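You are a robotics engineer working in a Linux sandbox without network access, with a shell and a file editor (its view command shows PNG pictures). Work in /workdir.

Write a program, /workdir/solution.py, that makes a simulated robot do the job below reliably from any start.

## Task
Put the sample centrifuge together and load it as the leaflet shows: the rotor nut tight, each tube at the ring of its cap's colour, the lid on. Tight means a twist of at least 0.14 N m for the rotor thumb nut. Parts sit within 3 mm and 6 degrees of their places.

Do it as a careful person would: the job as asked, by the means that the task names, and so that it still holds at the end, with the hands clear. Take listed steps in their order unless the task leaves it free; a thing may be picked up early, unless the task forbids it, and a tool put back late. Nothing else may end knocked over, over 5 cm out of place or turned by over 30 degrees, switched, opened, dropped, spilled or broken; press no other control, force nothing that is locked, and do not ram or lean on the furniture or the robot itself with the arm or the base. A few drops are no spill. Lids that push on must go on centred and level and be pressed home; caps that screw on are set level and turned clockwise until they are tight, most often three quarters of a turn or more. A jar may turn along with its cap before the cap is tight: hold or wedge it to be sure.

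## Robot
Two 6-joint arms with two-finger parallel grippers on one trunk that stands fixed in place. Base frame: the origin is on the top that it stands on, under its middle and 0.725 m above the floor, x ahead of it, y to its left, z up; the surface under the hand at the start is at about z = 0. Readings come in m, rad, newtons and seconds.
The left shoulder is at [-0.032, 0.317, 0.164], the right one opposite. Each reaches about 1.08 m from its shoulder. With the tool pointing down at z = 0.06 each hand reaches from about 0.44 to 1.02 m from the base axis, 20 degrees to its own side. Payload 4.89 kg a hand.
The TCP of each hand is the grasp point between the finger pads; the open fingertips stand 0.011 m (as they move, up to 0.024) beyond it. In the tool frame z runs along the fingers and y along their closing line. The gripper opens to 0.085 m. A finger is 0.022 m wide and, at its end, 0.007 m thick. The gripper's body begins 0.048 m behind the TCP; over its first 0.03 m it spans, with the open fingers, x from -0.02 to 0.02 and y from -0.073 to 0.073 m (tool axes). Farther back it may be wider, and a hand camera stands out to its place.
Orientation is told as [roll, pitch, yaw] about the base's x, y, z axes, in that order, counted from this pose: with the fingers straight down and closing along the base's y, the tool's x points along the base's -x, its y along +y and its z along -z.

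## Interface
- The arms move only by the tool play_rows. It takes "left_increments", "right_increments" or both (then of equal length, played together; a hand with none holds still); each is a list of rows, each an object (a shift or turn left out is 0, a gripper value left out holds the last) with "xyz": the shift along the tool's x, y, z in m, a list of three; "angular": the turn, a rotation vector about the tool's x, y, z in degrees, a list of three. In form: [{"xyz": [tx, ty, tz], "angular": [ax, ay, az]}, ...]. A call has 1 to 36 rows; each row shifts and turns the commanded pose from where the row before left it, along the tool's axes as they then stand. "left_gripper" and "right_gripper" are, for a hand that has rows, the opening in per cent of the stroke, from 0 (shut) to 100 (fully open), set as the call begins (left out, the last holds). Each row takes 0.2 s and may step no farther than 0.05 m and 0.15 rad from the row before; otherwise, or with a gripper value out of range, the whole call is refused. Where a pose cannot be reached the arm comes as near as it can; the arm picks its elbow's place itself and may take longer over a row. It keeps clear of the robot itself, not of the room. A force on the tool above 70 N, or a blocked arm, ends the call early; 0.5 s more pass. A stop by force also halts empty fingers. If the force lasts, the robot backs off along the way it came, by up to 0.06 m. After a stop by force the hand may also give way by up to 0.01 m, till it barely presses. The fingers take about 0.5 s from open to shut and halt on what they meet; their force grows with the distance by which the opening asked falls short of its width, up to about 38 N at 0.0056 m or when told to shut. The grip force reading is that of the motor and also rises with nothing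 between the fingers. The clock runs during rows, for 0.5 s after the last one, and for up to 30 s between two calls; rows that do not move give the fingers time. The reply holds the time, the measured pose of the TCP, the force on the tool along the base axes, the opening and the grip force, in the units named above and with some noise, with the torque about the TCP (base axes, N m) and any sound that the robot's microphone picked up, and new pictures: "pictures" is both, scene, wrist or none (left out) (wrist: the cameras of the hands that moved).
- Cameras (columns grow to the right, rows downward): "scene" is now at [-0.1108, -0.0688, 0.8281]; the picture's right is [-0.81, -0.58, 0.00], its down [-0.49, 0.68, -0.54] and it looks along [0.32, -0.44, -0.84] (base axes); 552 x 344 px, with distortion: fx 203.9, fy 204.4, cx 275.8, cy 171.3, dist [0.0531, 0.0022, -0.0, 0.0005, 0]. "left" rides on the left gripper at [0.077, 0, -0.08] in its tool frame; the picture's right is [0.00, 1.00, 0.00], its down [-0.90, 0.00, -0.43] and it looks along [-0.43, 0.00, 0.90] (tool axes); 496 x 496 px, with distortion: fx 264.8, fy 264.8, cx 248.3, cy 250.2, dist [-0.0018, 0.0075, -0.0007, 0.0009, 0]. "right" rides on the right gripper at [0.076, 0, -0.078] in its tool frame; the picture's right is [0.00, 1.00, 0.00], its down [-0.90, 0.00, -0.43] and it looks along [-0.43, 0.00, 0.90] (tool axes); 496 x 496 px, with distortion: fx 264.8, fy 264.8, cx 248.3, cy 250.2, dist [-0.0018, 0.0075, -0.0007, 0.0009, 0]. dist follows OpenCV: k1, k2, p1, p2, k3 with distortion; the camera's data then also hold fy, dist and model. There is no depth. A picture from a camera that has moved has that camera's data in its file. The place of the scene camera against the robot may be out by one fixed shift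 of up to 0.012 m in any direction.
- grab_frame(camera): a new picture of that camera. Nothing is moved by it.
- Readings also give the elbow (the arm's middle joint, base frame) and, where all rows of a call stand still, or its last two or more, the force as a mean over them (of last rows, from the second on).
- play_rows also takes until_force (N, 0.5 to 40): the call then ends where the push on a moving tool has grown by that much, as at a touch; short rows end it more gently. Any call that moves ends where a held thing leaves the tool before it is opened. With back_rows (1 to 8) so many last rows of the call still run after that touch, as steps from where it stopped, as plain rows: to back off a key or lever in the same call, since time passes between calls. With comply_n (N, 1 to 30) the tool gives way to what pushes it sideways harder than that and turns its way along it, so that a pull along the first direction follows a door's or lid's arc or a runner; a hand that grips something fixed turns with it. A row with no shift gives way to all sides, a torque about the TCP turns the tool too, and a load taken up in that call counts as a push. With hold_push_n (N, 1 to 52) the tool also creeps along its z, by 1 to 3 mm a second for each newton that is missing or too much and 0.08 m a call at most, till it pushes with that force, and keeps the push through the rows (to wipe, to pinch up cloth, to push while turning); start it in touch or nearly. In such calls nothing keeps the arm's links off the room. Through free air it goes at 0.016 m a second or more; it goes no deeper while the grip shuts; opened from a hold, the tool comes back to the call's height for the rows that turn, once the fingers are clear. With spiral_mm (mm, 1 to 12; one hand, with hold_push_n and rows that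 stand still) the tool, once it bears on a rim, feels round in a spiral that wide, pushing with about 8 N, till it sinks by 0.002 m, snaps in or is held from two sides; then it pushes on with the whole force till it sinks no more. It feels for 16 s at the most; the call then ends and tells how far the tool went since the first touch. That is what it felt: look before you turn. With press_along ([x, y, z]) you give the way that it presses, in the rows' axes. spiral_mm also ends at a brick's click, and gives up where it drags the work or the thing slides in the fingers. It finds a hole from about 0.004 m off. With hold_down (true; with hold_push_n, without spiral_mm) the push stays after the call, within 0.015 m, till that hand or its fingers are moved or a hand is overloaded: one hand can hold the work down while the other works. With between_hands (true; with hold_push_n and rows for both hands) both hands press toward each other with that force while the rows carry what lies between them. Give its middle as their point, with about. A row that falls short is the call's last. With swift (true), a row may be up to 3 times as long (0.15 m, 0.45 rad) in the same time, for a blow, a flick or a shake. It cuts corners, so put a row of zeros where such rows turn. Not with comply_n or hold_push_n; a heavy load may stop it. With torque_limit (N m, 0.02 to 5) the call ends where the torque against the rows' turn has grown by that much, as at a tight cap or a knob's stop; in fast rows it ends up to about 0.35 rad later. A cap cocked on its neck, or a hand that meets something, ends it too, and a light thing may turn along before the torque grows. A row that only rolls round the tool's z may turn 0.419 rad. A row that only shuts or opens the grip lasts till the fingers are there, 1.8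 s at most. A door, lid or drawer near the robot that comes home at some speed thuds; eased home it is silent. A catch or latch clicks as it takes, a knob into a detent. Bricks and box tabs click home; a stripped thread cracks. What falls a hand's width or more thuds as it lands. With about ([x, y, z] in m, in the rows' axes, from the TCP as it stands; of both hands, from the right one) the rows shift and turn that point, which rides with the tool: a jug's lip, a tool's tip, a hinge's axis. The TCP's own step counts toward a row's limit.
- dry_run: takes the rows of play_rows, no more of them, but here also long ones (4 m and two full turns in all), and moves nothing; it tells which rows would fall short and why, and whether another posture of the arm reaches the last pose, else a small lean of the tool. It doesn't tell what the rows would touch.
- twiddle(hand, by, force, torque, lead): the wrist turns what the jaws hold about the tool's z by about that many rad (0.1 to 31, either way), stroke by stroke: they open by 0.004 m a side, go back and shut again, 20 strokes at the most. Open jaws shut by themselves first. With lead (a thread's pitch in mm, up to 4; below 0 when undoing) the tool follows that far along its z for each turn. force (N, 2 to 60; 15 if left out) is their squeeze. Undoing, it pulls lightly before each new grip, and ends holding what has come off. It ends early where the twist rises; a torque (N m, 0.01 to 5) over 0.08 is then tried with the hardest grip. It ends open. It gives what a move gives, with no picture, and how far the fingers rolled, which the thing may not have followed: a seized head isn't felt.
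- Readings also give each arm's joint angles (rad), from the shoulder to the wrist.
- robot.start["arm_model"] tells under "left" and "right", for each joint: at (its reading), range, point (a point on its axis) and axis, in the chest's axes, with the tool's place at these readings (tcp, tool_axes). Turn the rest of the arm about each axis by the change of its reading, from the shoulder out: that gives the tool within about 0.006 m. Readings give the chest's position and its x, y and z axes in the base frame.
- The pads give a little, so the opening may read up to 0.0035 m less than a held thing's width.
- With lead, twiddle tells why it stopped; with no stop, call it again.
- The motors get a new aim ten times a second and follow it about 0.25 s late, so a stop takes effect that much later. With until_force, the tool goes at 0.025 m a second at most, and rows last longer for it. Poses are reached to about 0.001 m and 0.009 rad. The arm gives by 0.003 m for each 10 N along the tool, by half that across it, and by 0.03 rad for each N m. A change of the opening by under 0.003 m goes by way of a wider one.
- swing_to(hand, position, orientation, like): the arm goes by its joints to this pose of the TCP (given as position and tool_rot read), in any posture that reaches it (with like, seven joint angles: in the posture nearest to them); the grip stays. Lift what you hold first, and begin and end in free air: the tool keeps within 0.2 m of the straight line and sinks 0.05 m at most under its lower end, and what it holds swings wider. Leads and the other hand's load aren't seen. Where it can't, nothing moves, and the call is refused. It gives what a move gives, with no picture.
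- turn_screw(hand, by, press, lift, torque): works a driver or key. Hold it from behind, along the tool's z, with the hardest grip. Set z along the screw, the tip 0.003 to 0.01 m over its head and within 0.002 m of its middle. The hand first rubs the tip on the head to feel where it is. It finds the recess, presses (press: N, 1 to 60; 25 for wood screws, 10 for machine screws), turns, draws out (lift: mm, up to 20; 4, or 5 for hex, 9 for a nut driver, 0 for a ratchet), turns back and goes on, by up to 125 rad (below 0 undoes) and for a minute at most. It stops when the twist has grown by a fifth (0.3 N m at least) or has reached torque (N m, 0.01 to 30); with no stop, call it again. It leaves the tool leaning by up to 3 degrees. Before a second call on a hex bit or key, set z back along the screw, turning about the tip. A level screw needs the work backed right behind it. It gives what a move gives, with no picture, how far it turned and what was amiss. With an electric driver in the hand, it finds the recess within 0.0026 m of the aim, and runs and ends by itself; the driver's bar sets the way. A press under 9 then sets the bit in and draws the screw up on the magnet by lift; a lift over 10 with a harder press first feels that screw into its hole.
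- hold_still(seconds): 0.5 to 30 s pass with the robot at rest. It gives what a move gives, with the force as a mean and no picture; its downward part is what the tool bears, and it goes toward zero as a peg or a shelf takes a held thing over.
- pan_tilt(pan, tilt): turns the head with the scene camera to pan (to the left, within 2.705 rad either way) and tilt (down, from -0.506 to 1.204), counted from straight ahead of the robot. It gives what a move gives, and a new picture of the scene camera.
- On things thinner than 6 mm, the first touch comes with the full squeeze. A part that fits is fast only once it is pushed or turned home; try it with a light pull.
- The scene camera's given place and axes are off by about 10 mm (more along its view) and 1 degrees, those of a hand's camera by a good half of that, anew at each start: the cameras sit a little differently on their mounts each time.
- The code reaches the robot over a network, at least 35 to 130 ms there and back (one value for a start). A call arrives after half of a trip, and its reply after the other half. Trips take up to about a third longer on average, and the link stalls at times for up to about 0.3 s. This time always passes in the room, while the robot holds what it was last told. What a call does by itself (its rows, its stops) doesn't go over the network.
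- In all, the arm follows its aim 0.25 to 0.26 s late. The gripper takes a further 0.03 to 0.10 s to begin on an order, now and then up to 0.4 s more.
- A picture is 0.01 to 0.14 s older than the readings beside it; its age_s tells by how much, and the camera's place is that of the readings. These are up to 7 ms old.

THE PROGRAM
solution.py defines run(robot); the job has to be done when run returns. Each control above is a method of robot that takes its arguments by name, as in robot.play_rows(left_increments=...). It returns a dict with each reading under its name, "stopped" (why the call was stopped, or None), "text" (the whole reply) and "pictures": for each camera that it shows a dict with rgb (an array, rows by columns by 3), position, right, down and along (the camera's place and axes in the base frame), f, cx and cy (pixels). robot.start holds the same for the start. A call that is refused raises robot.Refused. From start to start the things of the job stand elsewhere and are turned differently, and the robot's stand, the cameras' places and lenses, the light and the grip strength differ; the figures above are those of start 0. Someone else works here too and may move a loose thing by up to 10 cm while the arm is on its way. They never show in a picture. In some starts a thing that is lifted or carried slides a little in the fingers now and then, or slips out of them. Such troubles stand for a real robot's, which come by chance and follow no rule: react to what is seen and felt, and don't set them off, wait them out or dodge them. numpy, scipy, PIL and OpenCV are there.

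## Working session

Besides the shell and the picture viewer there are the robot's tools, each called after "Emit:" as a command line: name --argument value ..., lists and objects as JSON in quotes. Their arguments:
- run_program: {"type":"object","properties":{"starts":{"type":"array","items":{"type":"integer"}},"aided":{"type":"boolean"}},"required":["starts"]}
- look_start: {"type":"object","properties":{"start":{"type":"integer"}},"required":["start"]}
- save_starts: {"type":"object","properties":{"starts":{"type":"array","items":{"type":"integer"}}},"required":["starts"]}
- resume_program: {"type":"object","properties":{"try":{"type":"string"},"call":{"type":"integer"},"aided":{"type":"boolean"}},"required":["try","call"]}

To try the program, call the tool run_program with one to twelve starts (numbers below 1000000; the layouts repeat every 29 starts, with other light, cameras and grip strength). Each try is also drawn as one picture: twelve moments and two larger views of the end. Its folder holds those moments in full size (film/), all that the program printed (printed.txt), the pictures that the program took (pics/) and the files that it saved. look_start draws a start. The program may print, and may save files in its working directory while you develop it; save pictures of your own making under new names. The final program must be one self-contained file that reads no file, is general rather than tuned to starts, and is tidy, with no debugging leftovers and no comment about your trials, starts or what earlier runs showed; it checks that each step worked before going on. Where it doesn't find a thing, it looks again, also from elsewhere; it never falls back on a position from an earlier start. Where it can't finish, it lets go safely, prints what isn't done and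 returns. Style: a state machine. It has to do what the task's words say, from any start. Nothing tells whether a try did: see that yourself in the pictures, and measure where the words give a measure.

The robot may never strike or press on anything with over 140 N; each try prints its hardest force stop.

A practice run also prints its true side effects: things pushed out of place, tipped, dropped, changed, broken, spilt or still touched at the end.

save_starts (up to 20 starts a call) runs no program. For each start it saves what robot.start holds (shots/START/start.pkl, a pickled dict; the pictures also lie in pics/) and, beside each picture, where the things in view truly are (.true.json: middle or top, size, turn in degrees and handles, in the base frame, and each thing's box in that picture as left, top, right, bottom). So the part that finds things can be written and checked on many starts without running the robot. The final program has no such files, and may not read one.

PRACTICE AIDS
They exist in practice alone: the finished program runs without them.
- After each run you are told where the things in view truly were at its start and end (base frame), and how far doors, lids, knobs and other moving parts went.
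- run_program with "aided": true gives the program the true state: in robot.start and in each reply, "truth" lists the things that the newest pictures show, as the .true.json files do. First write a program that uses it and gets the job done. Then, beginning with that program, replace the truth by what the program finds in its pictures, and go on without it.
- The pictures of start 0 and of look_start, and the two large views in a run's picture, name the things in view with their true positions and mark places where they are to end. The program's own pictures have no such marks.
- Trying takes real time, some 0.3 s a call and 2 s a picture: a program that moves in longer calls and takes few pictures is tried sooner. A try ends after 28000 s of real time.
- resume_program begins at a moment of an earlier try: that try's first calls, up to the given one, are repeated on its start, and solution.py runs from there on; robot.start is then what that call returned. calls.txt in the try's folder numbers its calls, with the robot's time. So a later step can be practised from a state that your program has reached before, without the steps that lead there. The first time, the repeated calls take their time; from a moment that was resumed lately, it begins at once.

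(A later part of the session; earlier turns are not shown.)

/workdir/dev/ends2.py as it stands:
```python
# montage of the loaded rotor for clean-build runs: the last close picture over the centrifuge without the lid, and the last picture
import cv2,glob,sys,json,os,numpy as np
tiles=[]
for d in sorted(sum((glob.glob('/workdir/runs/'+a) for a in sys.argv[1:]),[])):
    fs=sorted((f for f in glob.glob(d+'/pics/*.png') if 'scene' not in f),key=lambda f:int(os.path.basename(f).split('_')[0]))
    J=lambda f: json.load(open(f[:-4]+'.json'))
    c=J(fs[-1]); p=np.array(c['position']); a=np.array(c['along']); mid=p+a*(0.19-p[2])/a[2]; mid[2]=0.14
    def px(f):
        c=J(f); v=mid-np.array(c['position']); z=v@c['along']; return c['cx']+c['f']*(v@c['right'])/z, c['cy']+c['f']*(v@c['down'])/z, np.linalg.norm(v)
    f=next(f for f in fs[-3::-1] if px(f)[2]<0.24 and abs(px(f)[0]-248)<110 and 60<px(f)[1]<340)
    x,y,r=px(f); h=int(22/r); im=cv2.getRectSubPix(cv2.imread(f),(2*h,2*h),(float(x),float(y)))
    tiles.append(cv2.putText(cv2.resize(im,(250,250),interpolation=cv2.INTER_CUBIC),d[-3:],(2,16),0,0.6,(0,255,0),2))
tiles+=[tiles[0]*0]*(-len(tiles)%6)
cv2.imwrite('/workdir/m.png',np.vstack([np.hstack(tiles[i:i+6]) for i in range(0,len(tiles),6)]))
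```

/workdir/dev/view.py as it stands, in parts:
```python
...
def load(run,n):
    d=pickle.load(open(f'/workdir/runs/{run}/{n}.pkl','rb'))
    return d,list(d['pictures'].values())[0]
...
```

Emit:
run_program --starts '[329,330,331,332,333,334]'

```text
start 329: the program ran to its end; ended at 900 s after 343 calls; force stops 0; side effects: none; picture: runs/076_start329/film.png
truly, at the start (base frame, m): rotor middle [0.223, 0.162, 0.013], turned -108.0 degrees; clamp washer middle [0.191, 0.309, 0.005], turned 57.0 degrees; steel bucket middle [0.127, -0.167, 0.032], turned -152.0 degrees; red capped tube middle [0.352, -0.359, 0.056], turned -80.0 degrees; steel bucket middle [0.473, -0.293, 0.032], turned -134.0 degrees; blue capped tube middle [0.33, -0.238, 0.056], turned -80.0 degrees; steel bucket middle [0.459, -0.203, 0.032], turned -119.0 degrees; yellow capped tube middle [0.337, -0.278, 0.056], turned -80.0 degrees; steel bucket middle [0.472, -0.143, 0.032], turned -121.0 degrees; red capped tube middle [0.367, -0.439, 0.056], turned -80.0 degrees; steel bucket middle [0.445, -0.354, 0.032], turned -33.0 degrees; blue capped tube middle [0.345, -0.318, 0.056], turned -80.0 degrees; steel bucket middle [0.141, -0.303, 0.032], turned 159.0 degrees; yellow capped tube middle [0.359, -0.399, 0.056], turned -80.0 degrees; dome lid middle [0.514, 0.258, 0.05], turned -77.0 degrees; rotor thumb nut middle [0.343, 0.226, 0.008], turned 54.0 degrees
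truly, at the end (base frame, m): rotor middle [0.33, -0.04, 0.116], turned -90.0 degrees; clamp washer middle [0.329, -0.04, 0.134], turned 64.0 degrees; steel bucket middle [0.376, -0.04, 0.09], turned -72.0 degrees; red capped tube middle [0.284, -0.041, 0.112], turned 178.0 degrees; steel bucket middle [0.283, -0.04, 0.09], turned 31.0 degrees; blue capped tube middle [0.306, -0.081, 0.112], turned 159.0 degrees; steel bucket middle [0.307, 0.0, 0.09], turned -44.0 degrees; yellow capped tube middle [0.307, 0.0, 0.112], turned 117.0 degrees; steel bucket middle [0.353, 0.0, 0.09], turned -86.0 degrees; red capped tube middle [0.376, -0.04, 0.112], turned -1.0 degrees; steel bucket middle [0.353, -0.08, 0.09], turned -93.0 degrees; blue capped tube middle [0.354, 0.0, 0.112], turned -9.0 degrees; steel bucket middle [0.306, -0.082, 0.09], turned 118.0 degrees; yellow capped tube middle [0.353, -0.08, 0.112], turned -114.0 degrees; dome lid middle [0.33, -0.041, 0.145], turned -118.0 degrees; rotor thumb nut middle [0.33, -0.04, 0.146], turned -15.0 degrees
Done: the centrifuge is loaded and shut.

start 330: the program ran to its end; ended at 862 s after 331 calls; force stops 0; side effects: none; picture: runs/076_start330/film.png
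truly, at the start (base frame, m): rotor middle [0.304, -0.129, 0.013], turned 178.0 degrees; clamp washer middle [0.147, -0.059, 0.005], turned -64.0 degrees; steel bucket middle [0.472, -0.403, 0.032], turned 140.0 degrees; red capped tube middle [0.334, -0.597, 0.056], turned -91.0 degrees; blue capped tube middle [0.336, -0.474, 0.056], turned -91.0 degrees; yellow capped tube middle [0.335, -0.515, 0.056], turned -91.0 degrees; steel bucket middle [0.304, -0.757, 0.032], turned 148.0 degrees; red capped tube middle [0.332, -0.679, 0.056], turned -91.0 degrees; blue capped tube middle [0.335, -0.556, 0.056], turned -91.0 degrees; yellow capped tube middle [0.333, -0.638, 0.056], turned -91.0 degrees; dome lid middle [0.513, -0.113, 0.05], turned -163.0 degrees; rotor thumb nut middle [0.224, 0.021, 0.008], turned 4.0 degrees; centrifuge leaflet middle [0.611, -0.464, 0.133], turned -91.0 degrees; tube holder middle [0.334, -0.576, 0.021], turned -91.0 degrees; centrifuge base middle [0.33, -0.34, 0.077], turned -90.0 degrees; bucket holder middle [0.265, -0.59, 0.016], turned -90.0 degrees
truly, at the end (base frame, m): rotor middle [0.33, -0.34, 0.116], turned 89.0 degrees; clamp washer middle [0.33, -0.34, 0.134], turned -124.0 degrees; steel bucket middle [0.376, -0.341, 0.09], turned 119.0 degrees; red capped tube middle [0.375, -0.34, 0.112], turned 2.0 degrees; steel bucket middle [0.353, -0.38, 0.09], turned -61.0 degrees; blue capped tube middle [0.353, -0.3, 0.112], turned -95.0 degrees; steel bucket middle [0.306, -0.38, 0.09], turned 107.0 degrees; yellow capped tube middle [0.353, -0.38, 0.112], turned -73.0 degrees; steel bucket middle [0.283, -0.339, 0.09], turned 35.0 degrees; red capped tube middle [0.283, -0.339, 0.112], turned 171.0 degrees; steel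 bucket middle [0.353, -0.3, 0.09], turned -29.0 degrees; blue capped tube middle [0.306, -0.379, 0.112], turned -155.0 degrees; steel bucket middle [0.306, -0.299, 0.09], turned 117.0 degrees; yellow capped tube middle [0.306, -0.3, 0.112], turned 96.0 degrees; dome lid middle [0.331, -0.34, 0.145], turned 159.0 degrees; rotor thumb nut middle [0.33, -0.34, 0.146], turned -50.0 degrees
approach: the right arm would fall short
Done: the centrifuge is loaded and shut.

start 331: the program ran to its end; ended at 924 s after 363 calls; force stops 0; side effects: none; picture: runs/076_start331/film.png
truly, at the start (base frame, m): rotor middle [0.288, 0.159, 0.013], turned -69.0 degrees; clamp washer middle [0.244, 0.354, 0.005], turned -50.0 degrees; steel bucket middle [0.484, 0.077, 0.032], turned -130.0 degrees; red capped tube middle [0.368, -0.329, 0.056], turned -89.0 degrees; steel bucket middle [0.457, -0.262, 0.032], turned 63.0 degrees; blue capped tube middle [0.365, -0.206, 0.056], turned -89.0 degrees; steel bucket middle [0.463, -0.095, 0.032], turned -167.0 degrees; yellow capped tube middle [0.366, -0.247, 0.056], turned -89.0 degrees; steel bucket middle [0.334, -0.493, 0.032], turned 57.0 degrees; red capped tube middle [0.37, -0.411, 0.056], turned -89.0 degrees; steel bucket middle [0.487, -0.189, 0.032], turned 57.0 degrees; blue capped tube middle [0.367, -0.288, 0.056], turned -89.0 degrees; steel bucket middle [0.503, -0.414, 0.032], turned 159.0 degrees; yellow capped tube middle [0.369, -0.37, 0.056], turned -89.0 degrees; dome lid middle [0.508, 0.215, 0.05], turned -88.0 degrees; rotor thumb nut middle [0.068, 0.258, 0.008], turned 140.0 degrees
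truly, at the end (base frame, m): rotor middle [0.33, -0.04, 0.116], turned -90.0 degrees; clamp washer middle [0.33, -0.04, 0.134], turned -81.0 degrees; steel bucket middle [0.307, 0.0, 0.09], turned -60.0 degrees; red capped tube middle [0.377, -0.04, 0.112], turned 0.0 degrees; steel bucket middle [0.377, -0.04, 0.09], turned 56.0 degrees; blue capped tube middle [0.308, -0.08, 0.112], turned 132.0 degrees; steel bucket middle [0.354, -0.081, 0.09], turned -40.0 degrees; yellow capped tube middle [0.354, -0.08, 0.112], turned 123.0 degrees; steel bucket middle [0.353, 0.001, 0.09], turned 166.0 degrees; red capped tube middle [0.285, -0.041, 0.112], turned 179.0 degrees; steel bucket middle [0.284, -0.04, 0.09], turned -141.0 degrees; blue capped tube middle [0.353, 0.0, 0.112], turned -21.0 degrees; steel bucket middle [0.307, -0.081, 0.09], turned 60.0 degrees; yellow capped tube middle [0.307, 0.0, 0.112], turned 53.0 degrees; dome lid middle [0.33, -0.041, 0.145], turned -124.0 degrees; rotor thumb nut middle [0.33, -0.04, 0.146], turned 121.0 degrees
grip: the washer did not come up
Done: the centrifuge is loaded and shut.

start 332: the program ran to its end; ended at 877 s after 340 calls; force stops 0; side effects: none; picture: runs/076_start332/film.png
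truly, at the start (base frame, m): rotor middle [0.191, 0.231, 0.013], turned 112.0 degrees; clamp washer middle [0.205, 0.36, 0.005], turned 168.0 degrees; steel bucket middle [0.153, -0.288, 0.032], turned 62.0 degrees; red capped tube middle [0.336, -0.278, 0.056], turned -90.0 degrees; steel bucket middle [0.145, -0.072, 0.032], turned 73.0 degrees; blue capped tube middle [0.336, -0.155, 0.056], turned -90.0 degrees; steel bucket middle [0.181, 0.1, 0.032], turned -180.0 degrees; yellow capped tube middle [0.336, -0.196, 0.056], turned -90.0 degrees; steel bucket middle [0.464, -0.117, 0.032], turned 25.0 degrees; red capped tube middle [0.336, -0.36, 0.056], turned -90.0 degrees; steel bucket middle [0.415, -0.335, 0.032], turned 21.0 degrees; blue capped tube middle [0.336, -0.237, 0.056], turned -90.0 degrees; steel bucket middle [0.45, -0.221, 0.032], turned 147.0 degrees; yellow capped tube middle [0.336, -0.319, 0.056], turned -90.0 degrees; dome lid middle [0.446, 0.33, 0.05], turned -95.0 degrees; rotor thumb nut middle [0.273, 0.358, 0.008], turned -63.0 degrees
truly, at the end (base frame, m): rotor middle [0.33, 0.01, 0.116], turned 90.0 degrees; clamp washer middle [0.331, 0.01, 0.134], turned -35.0 degrees; steel bucket middle [0.353, 0.05, 0.09], turned -172.0 degrees; red capped tube middle [0.284, 0.009, 0.112], turned 3.0 degrees; steel bucket middle [0.307, -0.031, 0.09], turned 26.0 degrees; blue capped tube middle [0.306, -0.031, 0.112], turned -164.0 degrees; steel bucket middle [0.376, 0.01, 0.09], turned -146.0 degrees; yellow capped tube middle [0.353, -0.03, 0.112], turned -69.0 degrees; steel bucket middle [0.284, 0.009, 0.09], turned -180.0 degrees; red capped tube middle [0.376, 0.01, 0.112], turned -11.0 degrees; steel bucket middle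 [0.353, -0.031, 0.09], turned -38.0 degrees; blue capped tube middle [0.353, 0.049, 0.112], turned -34.0 degrees; steel bucket middle [0.307, 0.05, 0.09], turned -98.0 degrees; yellow capped tube middle [0.307, 0.049, 0.112], turned 39.0 degrees; dome lid middle [0.33, 0.01, 0.145], turned -146.0 degrees; rotor thumb nut middle [0.33, 0.01, 0.146], turned -60.0 degrees
Done: the centrifuge is loaded and shut.

start 333: the program ran to its end; ended at 1041 s after 380 calls; force stops 0; side effects: none; picture: runs/076_start333/film.png
truly, at the start (base frame, m): rotor middle [0.213, 0.161, 0.013], turned -158.0 degrees; clamp washer middle [0.087, 0.297, 0.005], turned 179.0 degrees; steel bucket middle [0.149, 0.044, 0.032], turned -178.0 degrees; red capped tube middle [0.288, -0.344, 0.056], turned -89.0 degrees; steel bucket middle [0.349, -0.297, 0.032], turned -74.0 degrees; blue capped tube middle [0.285, -0.221, 0.056], turned -89.0 degrees; steel bucket middle [0.421, -0.233, 0.032], turned 69.0 degrees; yellow capped tube middle [0.286, -0.262, 0.056], turned -89.0 degrees; red capped tube middle [0.29, -0.426, 0.056], turned -89.0 degrees; steel bucket middle [0.294, -0.512, 0.032], turned 59.0 degrees; blue capped tube middle [0.287, -0.303, 0.056], turned -89.0 degrees; steel bucket middle [0.471, -0.397, 0.032], turned 80.0 degrees; yellow capped tube middle [0.289, -0.385, 0.056], turned -89.0 degrees; dome lid middle [0.43, 0.204, 0.05], turned -98.0 degrees; rotor thumb nut middle [0.198, 0.375, 0.008], turned -35.0 degrees; centrifuge leaflet middle [0.572, -0.125, 0.133], turned -89.0 degrees
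truly, at the end (base frame, m): rotor middle [0.28, -0.04, 0.116], turned -90.0 degrees; clamp washer middle [0.28, -0.04, 0.134], turned 117.0 degrees; steel bucket middle [0.256, 0.0, 0.09], turned 121.0 degrees; red capped tube middle [0.233, -0.04, 0.112], turned 168.0 degrees; steel bucket middle [0.257, -0.081, 0.09], turned 123.0 degrees; blue capped tube middle [0.257, -0.081, 0.112], turned -146.0 degrees; steel bucket middle [0.327, -0.04, 0.09], turned 57.0 degrees; yellow capped tube middle [0.303, -0.08, 0.112], turned 131.0 degrees; steel bucket middle [0.304, 0.0, 0.09], turned -55.0 degrees; red capped tube middle [0.327, -0.04, 0.112], turned -13.0 degrees; steel bucket middle [0.303, -0.081, 0.09], turned 48.0 degrees; blue capped tube middle [0.304, 0.0, 0.112], turned -26.0 degrees; steel bucket middle [0.233, -0.04, 0.09], turned -83.0 degrees; yellow capped tube middle [0.256, 0.0, 0.112], turned 23.0 degrees; dome lid middle [0.28, -0.041, 0.145], turned -127.0 degrees; rotor thumb nut middle [0.28, -0.04, 0.146], turned 48.0 degrees
carry: the right arm did not arrive: stopped in row 12 (right hand): the held thing left the tool; the commanded pose is now the measured one
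Done: the centrifuge is loaded and shut.

start 334: the program ran to its end; ended at 928 s after 371 calls; force stops 0; side effects: none; picture: runs/076_start334/film.png
truly, at the start (base frame, m): rotor middle [0.201, 0.172, 0.013], turned -67.0 degrees; clamp washer middle [0.242, 0.386, 0.005], turned 126.0 degrees; steel bucket middle [0.441, -0.261, 0.032], turned -9.0 degrees; red capped tube middle [0.368, -0.299, 0.056], turned -95.0 degrees; steel bucket middle [0.452, -0.197, 0.032], turned 14.0 degrees; blue capped tube middle [0.379, -0.176, 0.056], turned -95.0 degrees; steel bucket middle [0.213, -0.448, 0.032], turned 150.0 degrees; yellow capped tube middle [0.375, -0.217, 0.056], turned -95.0 degrees; steel bucket middle [0.443, -0.418, 0.032], turned -150.0 degrees; red capped tube middle [0.361, -0.381, 0.056], turned -95.0 degrees; blue capped tube middle [0.372, -0.258, 0.056], turned -95.0 degrees; steel bucket middle [0.148, -0.086, 0.032], turned -167.0 degrees; yellow capped tube middle [0.365, -0.34, 0.056], turned -95.0 degrees; dome lid middle [0.484, 0.19, 0.05], turned -93.0 degrees; rotor thumb nut middle [0.325, 0.316, 0.008], turned -29.0 degrees; tube holder middle [0.37, -0.278, 0.021], turned -95.0 degrees
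truly, at the end (base frame, m): rotor middle [0.33, -0.04, 0.116], turned -90.0 degrees; clamp washer middle [0.33, -0.04, 0.134], turned 105.0 degrees; steel bucket middle [0.308, 0.0, 0.09], turned 103.0 degrees; red capped tube middle [0.378, -0.041, 0.112], turned -176.0 degrees; steel bucket middle [0.378, -0.04, 0.09], turned -16.0 degrees; blue capped tube middle [0.308, -0.08, 0.112], turned 168.0 degrees; steel bucket middle [0.307, -0.081, 0.09], turned -7.0 degrees; yellow capped tube middle [0.354, -0.081, 0.112], turned 127.0 degrees; steel bucket middle [0.283, -0.04, 0.09], turned 44.0 degrees; red capped tube middle [0.284, -0.04, 0.112], turned 168.0 degrees; steel bucket middle [0.354, 0.001, 0.09], turned 35.0 degrees; blue capped tube middle [0.354, 0.001, 0.112], turned -48.0 degrees; steel bucket middle [0.354, -0.08, 0.09], turned -152.0 degrees; yellow capped tube middle [0.308, 0.0, 0.112], turned 40.0 degrees; dome lid middle [0.332, -0.041, 0.145], turned -135.0 degrees; rotor thumb nut middle [0.33, -0.04, 0.146], turned -125.0 degrees
approach: the right arm would fall short
Done: the centrifuge is loaded and shut.
```

Emit:
run_program --starts '[335,336,337,338,339,340]'

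```text
start 335: the program ran to its end; ended at 874 s after 330 calls; force stops 0; side effects: none; picture: runs/077_start335/film.png
truly, at the start (base frame, m): rotor middle [0.214, 0.174, 0.013], turned 6.0 degrees; clamp washer middle [0.223, 0.326, 0.005], turned 113.0 degrees; steel bucket middle [0.163, -0.142, 0.032], turned 37.0 degrees; red capped tube middle [0.37, -0.332, 0.056], turned -89.0 degrees; steel bucket middle [0.538, -0.429, 0.032], turned -9.0 degrees; blue capped tube middle [0.367, -0.209, 0.056], turned -89.0 degrees; steel bucket middle [0.426, -0.198, 0.032], turned -171.0 degrees; yellow capped tube middle [0.368, -0.25, 0.056], turned -89.0 degrees; steel bucket middle [0.105, -0.175, 0.032], turned 142.0 degrees; red capped tube middle [0.372, -0.414, 0.056], turned -89.0 degrees; steel bucket middle [0.182, -0.431, 0.032], turned -157.0 degrees; blue capped tube middle [0.369, -0.291, 0.056], turned -89.0 degrees; steel bucket middle [0.438, -0.364, 0.032], turned 55.0 degrees; yellow capped tube middle [0.371, -0.373, 0.056], turned -89.0 degrees; dome lid middle [0.478, 0.21, 0.05], turned 162.0 degrees; rotor thumb nut middle [0.297, 0.295, 0.008], turned 76.0 degrees
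truly, at the end (base frame, m): rotor middle [0.33, -0.04, 0.116], turned -90.0 degrees; clamp washer middle [0.33, -0.04, 0.134], turned 99.0 degrees; steel bucket middle [0.353, -0.081, 0.09], turned 88.0 degrees; red capped tube middle [0.284, -0.041, 0.112], turned -179.0 degrees; steel bucket middle [0.354, 0.0, 0.09], turned 64.0 degrees; blue capped tube middle [0.353, 0.0, 0.112], turned -48.0 degrees; steel bucket middle [0.377, -0.04, 0.09], turned 173.0 degrees; yellow capped tube middle [0.307, 0.0, 0.112], turned -57.0 degrees; steel bucket middle [0.307, 0.0, 0.09], turned -28.0 degrees; red capped tube middle [0.377, -0.04, 0.112], turned 0.0 degrees; steel bucket middle [0.307, -0.08, 0.09], turned 89.0 degrees; blue capped tube middle [0.307, -0.079, 0.112], turned 159.0 degrees; steel bucket middle [0.284, -0.04, 0.09], turned -113.0 degrees; yellow capped tube middle [0.353, -0.08, 0.112], turned -124.0 degrees; dome lid middle [0.331, -0.041, 0.145], turned 129.0 degrees; rotor thumb nut middle [0.33, -0.04, 0.146], turned -14.0 degrees
approach: the right arm would fall short
Done: the centrifuge is loaded and shut.

start 336: the program ran to its end; ended at 895 s after 341 calls; force stops 0; side effects: none; picture: runs/077_start336/film.png
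truly, at the start (base frame, m): rotor middle [0.055, 0.151, 0.013], turned 6.0 degrees; clamp washer middle [0.24, 0.208, 0.005], turned -50.0 degrees; steel bucket middle [0.421, 0.02, 0.032], turned 31.0 degrees; red capped tube middle [0.28, -0.275, 0.056], turned -90.0 degrees; steel bucket middle [0.103, -0.099, 0.032], turned -110.0 degrees; blue capped tube middle [0.281, -0.152, 0.056], turned -90.0 degrees; steel bucket middle [0.388, -0.272, 0.032], turned 51.0 degrees; yellow capped tube middle [0.281, -0.193, 0.056], turned -90.0 degrees; steel bucket middle [0.393, -0.13, 0.032], turned 118.0 degrees; red capped tube middle [0.28, -0.357, 0.056], turned -90.0 degrees; steel bucket middle [0.145, -0.029, 0.032], turned 164.0 degrees; blue capped tube middle [0.28, -0.234, 0.056], turned -90.0 degrees; steel bucket middle [0.103, -0.155, 0.032], turned 68.0 degrees; yellow capped tube middle [0.28, -0.316, 0.056], turned -90.0 degrees; dome lid middle [0.462, 0.248, 0.05], turned -85.0 degrees; rotor thumb nut middle [0.3, 0.374, 0.008], turned 65.0 degrees
truly, at the end (base frame, m): rotor middle [0.28, 0.01, 0.116], turned 92.0 degrees; clamp washer middle [0.28, 0.01, 0.134], turned -59.0 degrees; steel bucket middle [0.255, 0.049, 0.09], turned -12.0 degrees; red capped tube middle [0.326, 0.011, 0.112], turned -5.0 degrees; steel bucket middle [0.302, 0.051, 0.09], turned -53.0 degrees; blue capped tube middle [0.257, -0.032, 0.112], turned -166.0 degrees; steel bucket middle [0.326, 0.01, 0.09], turned 47.0 degrees; yellow capped tube middle [0.304, -0.03, 0.112], turned -67.0 degrees; steel bucket middle [0.232, 0.008, 0.09], turned -12.0 degrees; red capped tube middle [0.232, 0.008, 0.112], turned 175.0 degrees; steel bucket middle [0.304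, -0.03, 0.09], turned 75.0 degrees; blue capped tube middle [0.302, 0.05, 0.112], turned 33.0 degrees; steel bucket middle [0.257, -0.032, 0.09], turned 22.0 degrees; yellow capped tube middle [0.256, 0.048, 0.112], turned 39.0 degrees; dome lid middle [0.281, 0.009, 0.145], turned -122.0 degrees; rotor thumb nut middle [0.28, 0.01, 0.146], turned -7.0 degrees
Done: the centrifuge is loaded and shut.

start 337: the program ran to its end; ended at 933 s after 356 calls; force stops 0; side effects: none; picture: runs/077_start337/film.png
truly, at the start (base frame, m): rotor middle [0.276, 0.231, 0.013], turned -87.0 degrees; clamp washer middle [0.371, 0.339, 0.005], turned -113.0 degrees; steel bucket middle [0.463, -0.053, 0.032], turned -98.0 degrees; red capped tube middle [0.365, -0.26, 0.056], turned -90.0 degrees; steel bucket middle [0.471, 0.018, 0.032], turned -105.0 degrees; blue capped tube middle [0.365, -0.137, 0.056], turned -90.0 degrees; steel bucket middle [0.182, -0.258, 0.032], turned -46.0 degrees; yellow capped tube middle [0.365, -0.178, 0.056], turned -90.0 degrees; steel bucket middle [0.489, -0.194, 0.032], turned -91.0 degrees; red capped tube middle [0.365, -0.342, 0.056], turned -90.0 degrees; steel bucket middle [0.31, -0.274, 0.032], turned 115.0 degrees; blue capped tube middle [0.365, -0.219, 0.056], turned -90.0 degrees; steel bucket middle [0.103, -0.048, 0.032], turned 124.0 degrees; yellow capped tube middle [0.365, -0.301, 0.056], turned -90.0 degrees; dome lid middle [0.514, 0.272, 0.05], turned -10.0 degrees; rotor thumb nut middle [0.302, 0.337, 0.008], turned 121.0 degrees
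truly, at the end (base frame, m): rotor middle [0.33, 0.01, 0.116], turned -89.0 degrees; clamp washer middle [0.33, 0.01, 0.134], turned -128.0 degrees; steel bucket middle [0.306, 0.049, 0.09], turned 16.0 degrees; red capped tube middle [0.284, 0.009, 0.112], turned 5.0 degrees; steel bucket middle [0.353, 0.05, 0.09], turned 123.0 degrees; blue capped tube middle [0.353, 0.05, 0.112], turned -57.0 degrees; steel bucket middle [0.355, -0.031, 0.09], turned -39.0 degrees; yellow capped tube middle [0.355, -0.03, 0.112], turned -68.0 degrees; steel bucket middle [0.377, 0.01, 0.09], turned -108.0 degrees; red capped tube middle [0.377, 0.011, 0.112], turned -13.0 degrees; steel bucket middle [0.284, 0.009, 0.09], turned -68.0 degrees; blue capped tube middle [0.307, -0.03, 0.112], turned 126.0 degrees; steel bucket middle [0.308, -0.03, 0.09], turned 162.0 degrees; yellow capped tube middle [0.306, 0.049, 0.112], turned 40.0 degrees; dome lid middle [0.331, 0.01, 0.145], turned -56.0 degrees; rotor thumb nut middle [0.33, 0.01, 0.146], turned 65.0 degrees
grip: the bucket did not come up
Done: the centrifuge is loaded and shut.

start 338: the program ran to its end; ended at 913 s after 349 calls; force stops 0; side effects: none; picture: runs/077_start338/film.png
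truly, at the start (base frame, m): rotor middle [0.243, 0.212, 0.013], turned -67.0 degrees; clamp washer middle [0.09, 0.269, 0.005], turned -99.0 degrees; steel bucket middle [0.081, 0.039, 0.032], turned 40.0 degrees; red capped tube middle [0.315, -0.26, 0.056], turned -90.0 degrees; steel bucket middle [0.255, -0.218, 0.032], turned -157.0 degrees; blue capped tube middle [0.315, -0.137, 0.056], turned -90.0 degrees; steel bucket middle [0.099, -0.144, 0.032], turned -52.0 degrees; yellow capped tube middle [0.315, -0.178, 0.056], turned -90.0 degrees; steel bucket middle [0.401, -0.269, 0.032], turned 137.0 degrees; red capped tube middle [0.315, -0.342, 0.056], turned -90.0 degrees; steel bucket middle [0.134, -0.024, 0.032], turned -81.0 degrees; blue capped tube middle [0.315, -0.219, 0.056], turned -90.0 degrees; steel bucket middle [0.4, -0.16, 0.032], turned 119.0 degrees; yellow capped tube middle [0.315, -0.301, 0.056], turned -90.0 degrees; dome lid middle [0.474, 0.261, 0.05], turned -86.0 degrees; rotor thumb nut middle [0.251, 0.34, 0.008], turned -179.0 degrees
truly, at the end (base frame, m): rotor middle [0.28, 0.01, 0.116], turned -91.0 degrees; clamp washer middle [0.28, 0.01, 0.134], turned 174.0 degrees; steel bucket middle [0.256, -0.031, 0.09], turned -147.0 degrees; red capped tube middle [0.234, 0.01, 0.112], turned -2.0 degrees; steel bucket middle [0.303, -0.03, 0.09], turned 158.0 degrees; blue capped tube middle [0.303, 0.05, 0.112], turned -3.0 degrees; steel bucket middle [0.304, 0.05, 0.09], turned 73.0 degrees; yellow capped tube middle [0.303, -0.03, 0.112], turned -59.0 degrees; steel bucket middle [0.234, 0.011, 0.09], turned -53.0 degrees; red capped tube middle [0.326, 0.009, 0.112], turned -3.0 degrees; steel bucket middle [0.257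, 0.05, 0.09], turned 168.0 degrees; blue capped tube middle [0.256, -0.031, 0.112], turned -160.0 degrees; steel bucket middle [0.327, 0.009, 0.09], turned 98.0 degrees; yellow capped tube middle [0.257, 0.05, 0.112], turned 34.0 degrees; dome lid middle [0.28, 0.009, 0.145], turned -129.0 degrees; rotor thumb nut middle [0.28, 0.01, 0.146], turned 144.0 degrees
grip: the lid was not between the fingers
Done: the centrifuge is loaded and shut.

start 339: the program ran to its end; ended at 893 s after 337 calls; force stops 0; side effects: none; picture: runs/077_start339/film.png
truly, at the start (base frame, m): rotor middle [0.302, -0.288, 0.013], turned -85.0 degrees; clamp washer middle [0.513, -0.431, 0.005], turned 141.0 degrees; red capped tube middle [0.365, -0.848, 0.056], turned -86.0 degrees; steel bucket middle [0.196, -0.752, 0.032], turned 29.0 degrees; blue capped tube middle [0.356, -0.725, 0.056], turned -86.0 degrees; steel bucket middle [0.149, -0.907, 0.032], turned 87.0 degrees; yellow capped tube middle [0.359, -0.766, 0.056], turned -86.0 degrees; steel bucket middle [0.216, -0.993, 0.032], turned -136.0 degrees; red capped tube middle [0.371, -0.929, 0.056], turned -86.0 degrees; steel bucket middle [0.128, -0.602, 0.032], turned 31.0 degrees; blue capped tube middle [0.362, -0.807, 0.056], turned -86.0 degrees; steel bucket middle [0.538, -0.953, 0.032], turned -173.0 degrees; yellow capped tube middle [0.368, -0.889, 0.056], turned -86.0 degrees; dome lid middle [0.52, -0.288, 0.05], turned 179.0 degrees; rotor thumb nut middle [0.371, -0.158, 0.008], turned -106.0 degrees; rice jar middle [0.68, -0.06, 0.048], turned -104.0 degrees
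truly, at the end (base frame, m): rotor middle [0.33, -0.54, 0.116], turned -90.0 degrees; clamp washer middle [0.33, -0.54, 0.134], turned 129.0 degrees; steel bucket middle [0.307, -0.58, 0.09], turned 25.0 degrees; red capped tube middle [0.283, -0.541, 0.112], turned 179.0 degrees; steel bucket middle [0.354, -0.581, 0.09], turned 51.0 degrees; blue capped tube middle [0.307, -0.579, 0.112], turned -147.0 degrees; steel bucket middle [0.376, -0.539, 0.09], turned 180.0 degrees; yellow capped tube middle [0.306, -0.5, 0.112], turned 91.0 degrees; steel bucket middle [0.283, -0.54, 0.09], turned 146.0 degrees; red capped tube middle [0.376, -0.539, 0.112], turned -12.0 degrees; steel bucket middle [0.306, -0.5, 0.09], turned 32.0 degrees; blue capped tube middle [0.352, -0.5, 0.112], turned 42.0 degrees; steel bucket middle [0.352, -0.499, 0.09], turned -109.0 degrees; yellow capped tube middle [0.353, -0.581, 0.112], turned -73.0 degrees; dome lid middle [0.331, -0.541, 0.145], turned 133.0 degrees; rotor thumb nut middle [0.33, -0.54, 0.146], turned -157.0 degrees
measure: the spindle is not where it seemed to be
grip: the fingers met something on their way to the bucket
Done: the centrifuge is loaded and shut.

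start 340: the program ran to its end; ended at 945 s after 355 calls; force stops 0; side effects: none; picture: runs/077_start340/film.png
truly, at the start (base frame, m): rotor middle [0.264, 0.1, 0.013], turned -85.0 degrees; clamp washer middle [0.124, 0.194, 0.005], turned 55.0 degrees; steel bucket middle [0.471, -0.366, 0.032], turned 2.0 degrees; red capped tube middle [0.365, -0.41, 0.056], turned -90.0 degrees; blue capped tube middle [0.365, -0.287, 0.056], turned -90.0 degrees; steel bucket middle [0.204, -0.273, 0.032], turned 163.0 degrees; yellow capped tube middle [0.365, -0.328, 0.056], turned -90.0 degrees; red capped tube middle [0.365, -0.492, 0.056], turned -90.0 degrees; steel bucket middle [0.451, -0.488, 0.032], turned -69.0 degrees; blue capped tube middle [0.365, -0.369, 0.056], turned -90.0 degrees; steel bucket middle [0.424, -0.275, 0.032], turned 1.0 degrees; yellow capped tube middle [0.365, -0.451, 0.056], turned -90.0 degrees; dome lid middle [0.517, 0.09, 0.05], turned -79.0 degrees; rotor thumb nut middle [0.341, 0.252, 0.008], turned 170.0 degrees; centrifuge base middle [0.33, -0.14, 0.077], turned -90.0 degrees; tube holder middle [0.365, -0.39, 0.021], turned -90.0 degrees
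truly, at the end (base frame, m): rotor middle [0.33, -0.14, 0.116], turned -90.0 degrees; clamp washer middle [0.33, -0.14, 0.134], turned 71.0 degrees; steel bucket middle [0.284, -0.14, 0.09], turned -173.0 degrees; red capped tube middle [0.376, -0.14, 0.112], turned -9.0 degrees; steel bucket middle [0.353, -0.099, 0.09], turned 97.0 degrees; blue capped tube middle [0.353, -0.099, 0.112], turned -21.0 degrees; steel bucket middle [0.307, -0.1, 0.09], turned 44.0 degrees; yellow capped tube middle [0.353, -0.179, 0.112], turned -62.0 degrees; steel bucket middle [0.307, -0.18, 0.09], turned -50.0 degrees; red capped tube middle [0.284, -0.14, 0.112], turned 178.0 degrees; steel bucket middle [0.377, -0.139, 0.09], turned -43.0 degrees; blue capped tube middle [0.307, -0.18, 0.112], turned 171.0 degrees; steel bucket middle [0.353, -0.18, 0.09], turned -23.0 degrees; yellow capped tube middle [0.306, -0.1, 0.112], turned 66.0 degrees; dome lid middle [0.33, -0.141, 0.145], turned -103.0 degrees; rotor thumb nut middle [0.33, -0.14, 0.146], turned 127.0 degrees
grip: the washer was not between the fingers
approach: the right arm would fall short
approach: the right arm would fall short
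approach: the right arm would fall short
approach: the right arm would fall short
approach: the right arm would fall short
approach: the right arm would fall short
approach: the right arm would fall short
approach: the right arm would fall short
approach: the right arm would fall short
Done: the centrifuge is loaded and shut.
```

```bash
cd /workdir; md5sum solution.py dev/final_074.py; cd dev; python3 ends2.py '074_*' '076_*' '077_*'; cd ..; awk '{print $4}' runs/077_start340/calls.txt | uniq -c | awk '$2=="dry_run" && $1>1'; grep -n dry_run runs/077_start340/calls.txt | awk -F'[: ]' 'p&&$1==p+1{print prev; print} {p=$1; prev=$0}' | uniq | tr '\n' ';'; ls runs/077_start340/pics | grep png | sed 's/.png//' | tr '\n' ' '; echo; ls runs/077_start339/pics | grep png | sed 's/.png//' | tr '\n' ' '
```

```text
e4ea7c3ddcbf6963736690959d1887d6  solution.py
e4ea7c3ddcbf6963736690959d1887d6  dev/final_074.py
000_left 000_right 000_scene 002_left 005_left 008_left 011_left 013_left 016_left 019_left 021_left 027_right 030_right 035_right 037_right 040_right 042_right 048_left 053_left 059_right 062_right 065_right 067_left 070_right 073_left 080_left 088_left 092_right 102_right 106_left 115_left 122_left 124_left 131_left 143_left 147_right 161_right 163_right 169_right 177_right 179_right 186_right 192_right 194_right 202_right 210_right 213_right 219_right 227_right 229_right 235_right 243_right 263_right 271_right 282_right 284_right 292_right 300_right 304_right 310_right 317_right 319_right 326_right 333_right 335_right 342_right 348_right 350_right 356_right 363_right 365_right 371_right 379_right 381_left 390_left 399_left 
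000_left 000_right 000_scene 002_right 007_right 012_left 017_left 022_left 024_left 029_left 032_left 038_right 040_right 043_right 045_right 048_right 050_right 053_right 056_right 059_right 061_right 064_right 068_right 070_right 075_left 078_right 083_right 090_right 096_right 099_right 106_right 115_right 119_right 126_right 135_right 137_right 152_right 154_right 160_right 169_right 171_right 178_right 191_right 193_right 199_right 208_right 210_right 215_right 222_right 230_right 232_right 239_right 247_right 249_right 256_right 262_right 264_right 271_right 280_right 282_right 289_right 297_right 299_right 305_right 315_right 317_right 323_right 332_right 334_right 340_right 346_right 348_right 354_right 360_right 362_right 369_right 379_right 
```

View /workdir/m.png

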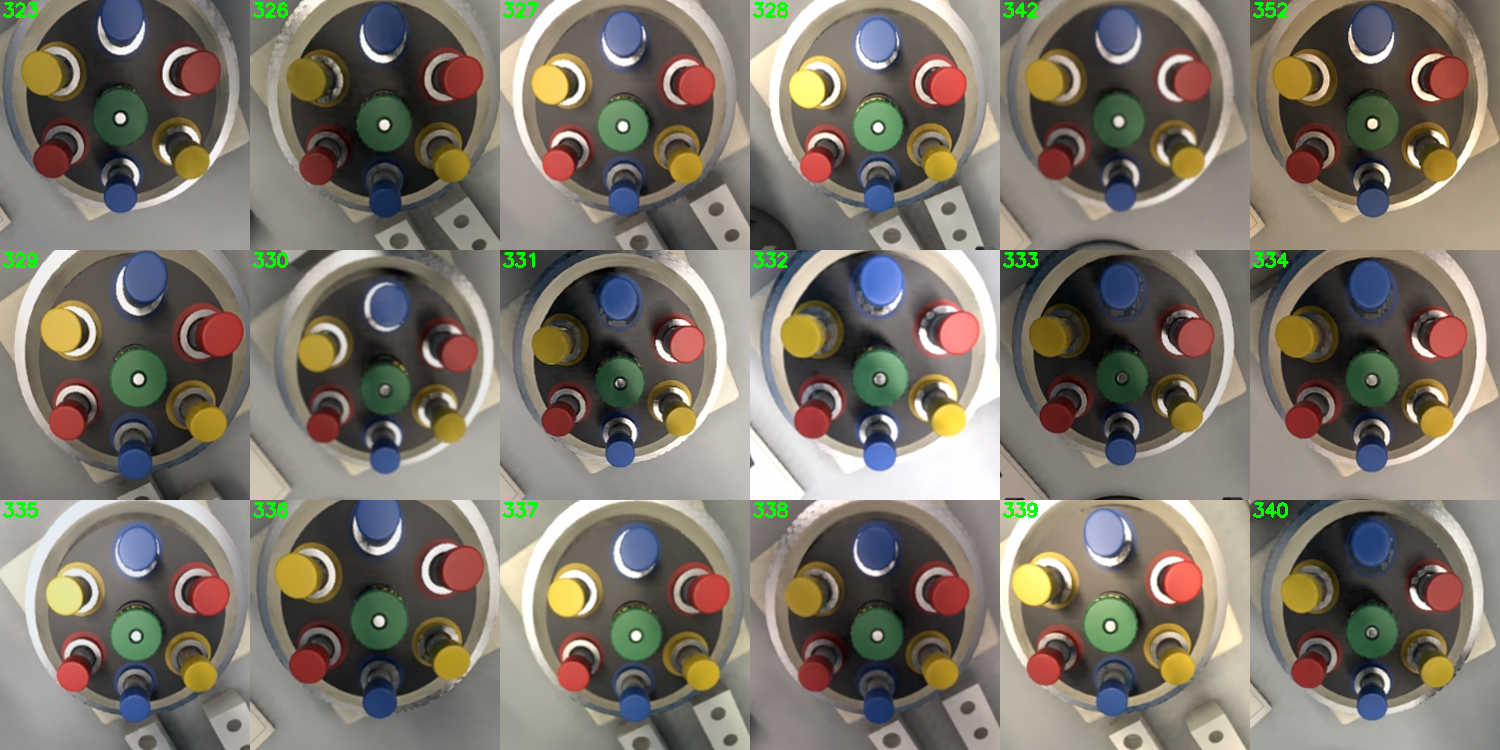

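```bash
cd /workdir; ls runs/076_start333/pics | grep png | sed 's/.png//' | tr '\n' ' '; sed -n 236,275p runs/077_start340/calls.txt | tr '\n' ';'; python3 - <<'E'
import cv2,numpy as np
rows=[('339',['059_right','061_right','068_right','070_right']),('339',['210_right','215_right','222_right','230_right']),('340',['243_right','263_right','271_right','282_right'])]
ims=[]
for s,fs in rows:
    for f in fs:
        im=cv2.resize(cv2.imread(f'runs/077_start{s}/pics/{f}.png'),(360,360),interpolation=cv2.INTER_AREA); cv2.putText(im,f'{s} {f}',(5,18),0,.55,(0,255,255),2); ims.append(im)
cv2.imwrite('m2.png',np.vstack([np.hstack(ims[i:i+4]) for i in range(0,12,4)]))
E
```

```text
000_left 000_right 000_scene 002_left 005_left 008_left 010_left 013_left 016_left 019_left 021_left 027_right 032_right 037_right 040_right 043_right 045_right 051_left 054_left 062_left 067_right 069_left 072_left 075_right 080_right 087_right 096_right 100_right 107_right 113_right 116_left 123_left 132_right 139_right 148_right 150_right 165_right 167_right 173_right 181_right 183_right 190_right 196_right 198_right 205_right 208_right 212_left 217_right 223_right 232_right 234_right 240_right 250_right 252_right 258_right 265_right 271_right 279_right 283_right 291_right 298_right 300_right 307_right 316_right 319_right 325_right 335_right 337_right 343_right 351_right 353_right 360_right 369_right 373_left 379_left 390_left 392_right 400_right 408_right 410_left 418_left 426_left 236 689.3 s play_rows;237 690.2 s play_rows;238 691.2 s play_rows;239 692.2 s play_rows;240 693.6 s play_rows;241 695.1 s play_rows;242 696.5 s play_rows;243 697.0 s dry_run;244 703.5 s play_rows;245 707.2 s play_rows;246 708.4 s play_rows;247 710.0 s play_rows;248 712.4 s play_rows;249 712.6 s dry_run;250 720.4 s play_rows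;251 722.7 s play_rows;252 725.8 s play_rows;253 726.8 s play_rows;254 727.7 s play_rows;255 728.7 s play_rows;256 733.9 s play_rows;257 736.1 s play_rows;258 737.9 s play_rows;259 739.3 s play_rows;260 739.6 s dry_run;261 747.4 s play_rows;262 748.7 s play_rows;263 752.5 s play_rows;264 753.6 s play_rows;265 755.2 s play_rows;266 757.6 s play_rows;267 757.7 s dry_run;268 761.9 s play_rows;269 765.0 s play_rows;270 765.9 s play_rows;271 771.4 s play_rows;272 772.4 s play_rows;273 773.7 s play_rows;274 775.3 s play_rows;275 776.7 s play_rows;
```

View /workdir/m2.png

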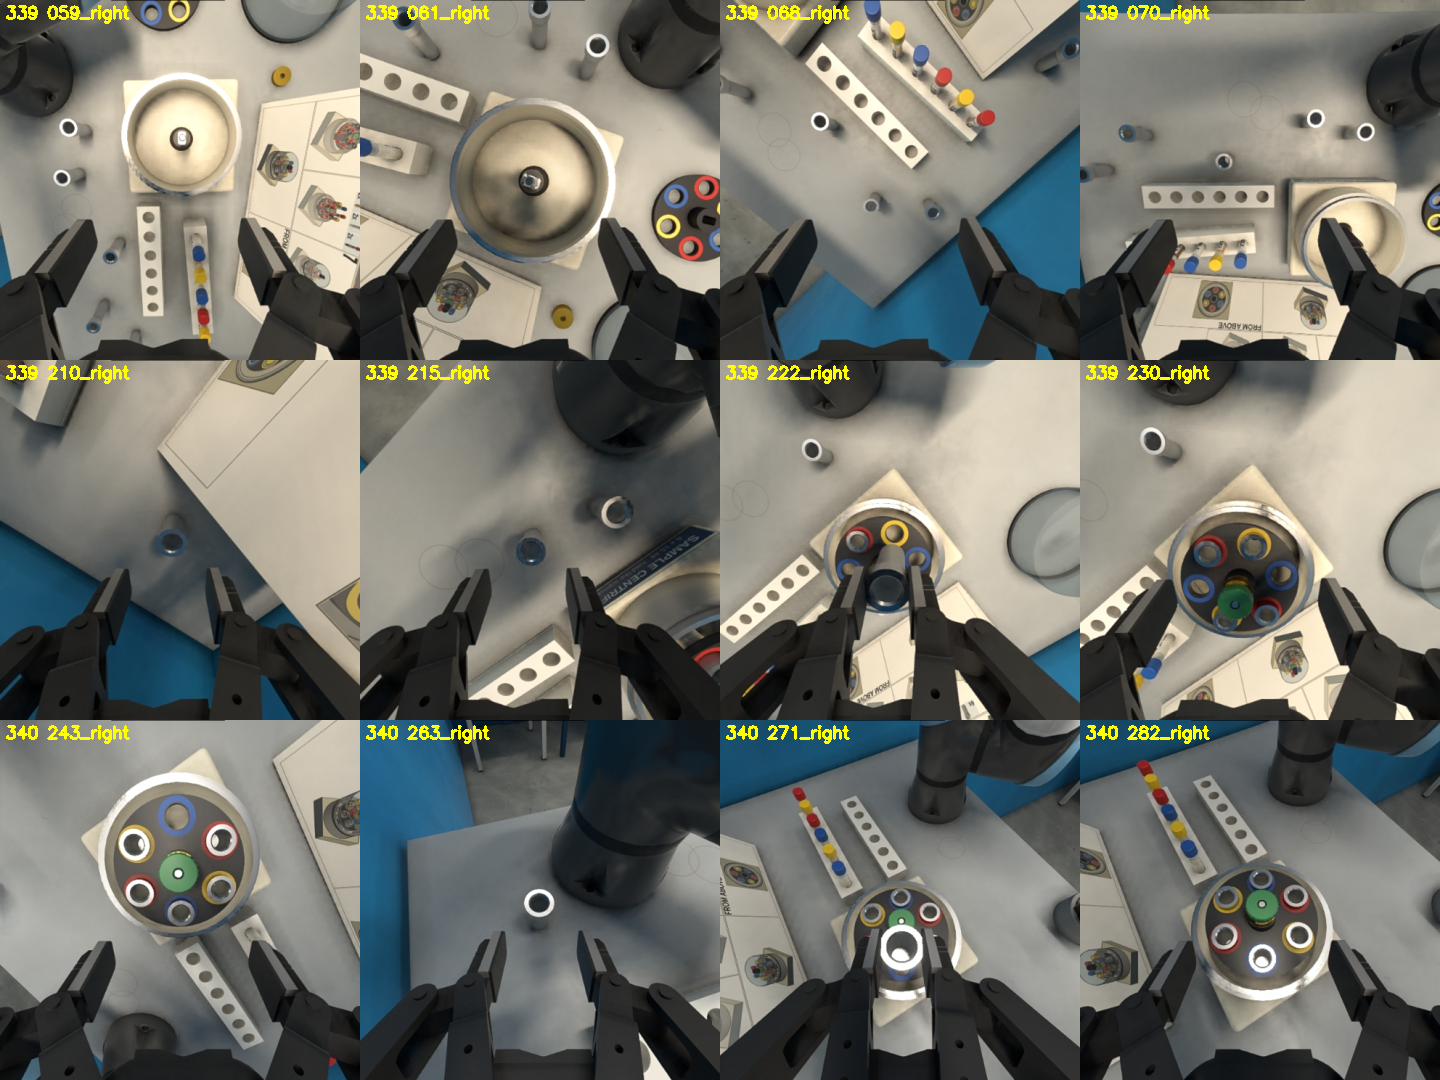

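View /workdir/runs/077_start340/film.png

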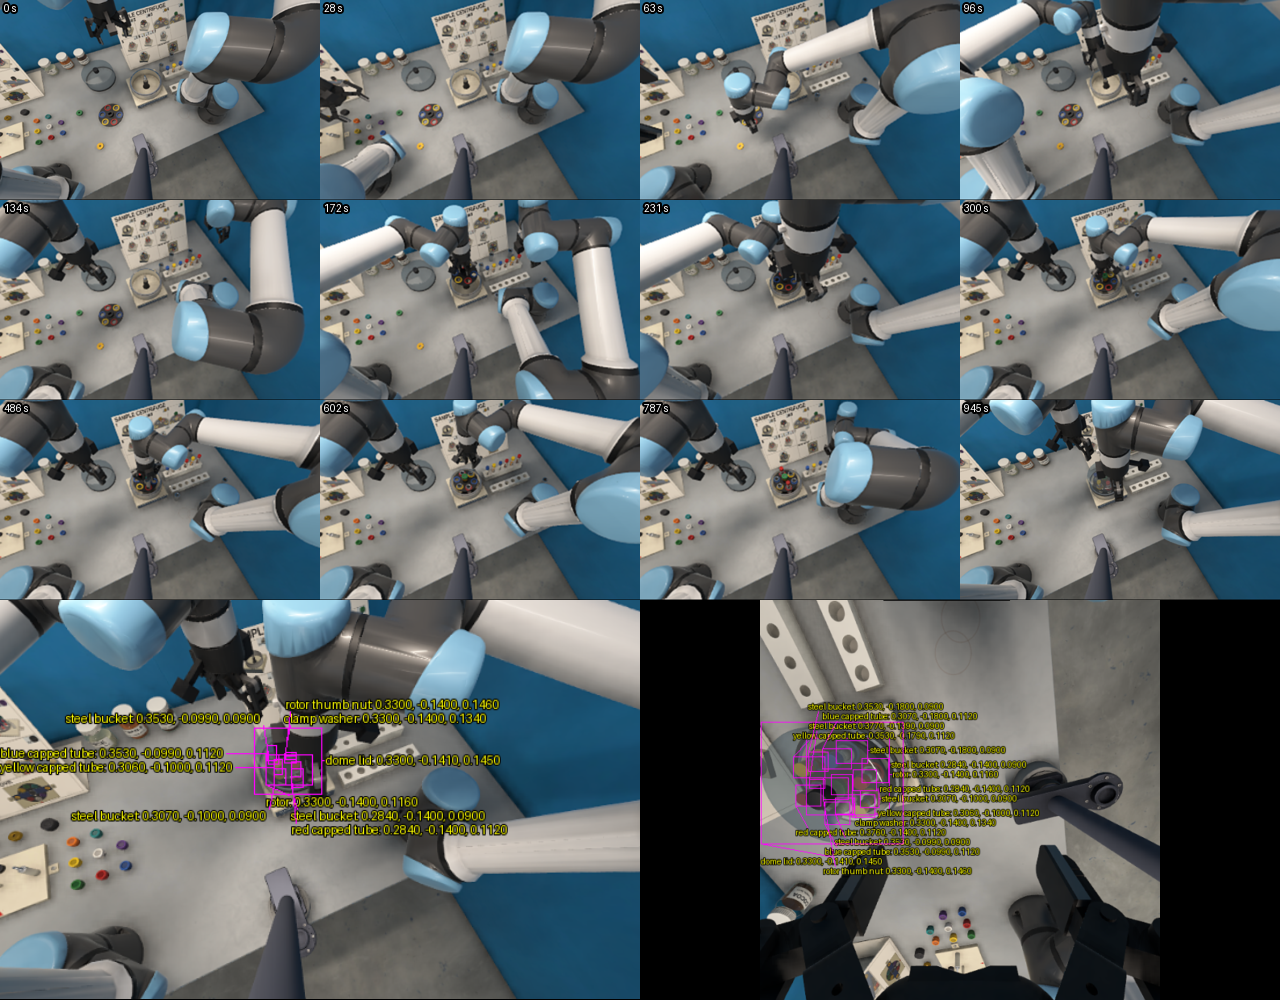

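```bash
cd /workdir; python3 - <<'E'
import cv2,numpy as np,json
rows=[('077','339',['210_right','232_right','249_right','256_right']),('076','333',['205_right','208_right','212_left','217_right']),('076','333',['373_left','379_left','390_left','392_right'])]
ims=[]
for r,s,fs in rows:
    for f in fs:
        p=f'runs/{r}_start{s}/pics/{f}'
        j=json.load(open(p+'.json')); print(s,f,np.round(j['position'],3),np.round(j['along'],2))
        im=cv2.resize(cv2.imread(p+'.png'),(340,340),interpolation=cv2.INTER_AREA); cv2.putText(im,f'{s} {f}',(5,18),0,.55,(0,255,255),2); ims.append(im)
cv2.imwrite('m2.png',np.vstack([np.hstack(ims[i:i+4]) for i in range(0,12,4)]))
E
```

```text
339 210_right [ 0.486 -0.894  0.22 ] [ 0.29 -0.32 -0.9 ]
339 232_right [ 0.46  -0.949  0.224] [ 0.43 -0.03 -0.9 ]
339 249_right [ 0.13  -0.513  0.252] [-0.08  0.02 -1.  ]
339 256_right [ 0.318 -0.564  0.374] [ 0.04  0.06 -1.  ]
333 205_right [ 0.286 -0.242  0.379] [ 0.35  0.26 -0.9 ]
333 208_right [ 0.381 -0.261  0.387] [ 0.14 -0.14 -0.98]
333 212_left [ 0.319 -0.146  0.388] [ 0.   -0.19 -0.98]
333 217_right [0.224 0.04  0.22 ] [-0.43  0.01 -0.9 ]
333 373_left [ 0.25  -0.153  0.263] [ 0.19 -0.39 -0.9 ]
333 379_left [ 0.296 -0.014  0.377] [-0.22 -0.38 -0.9 ]
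333 390_left [ 0.295 -0.016  0.326] [-0.21 -0.37 -0.9 ]
333 392_right [ 0.206 -0.298  0.256] [ 0.43 -0.02 -0.9 ]
```

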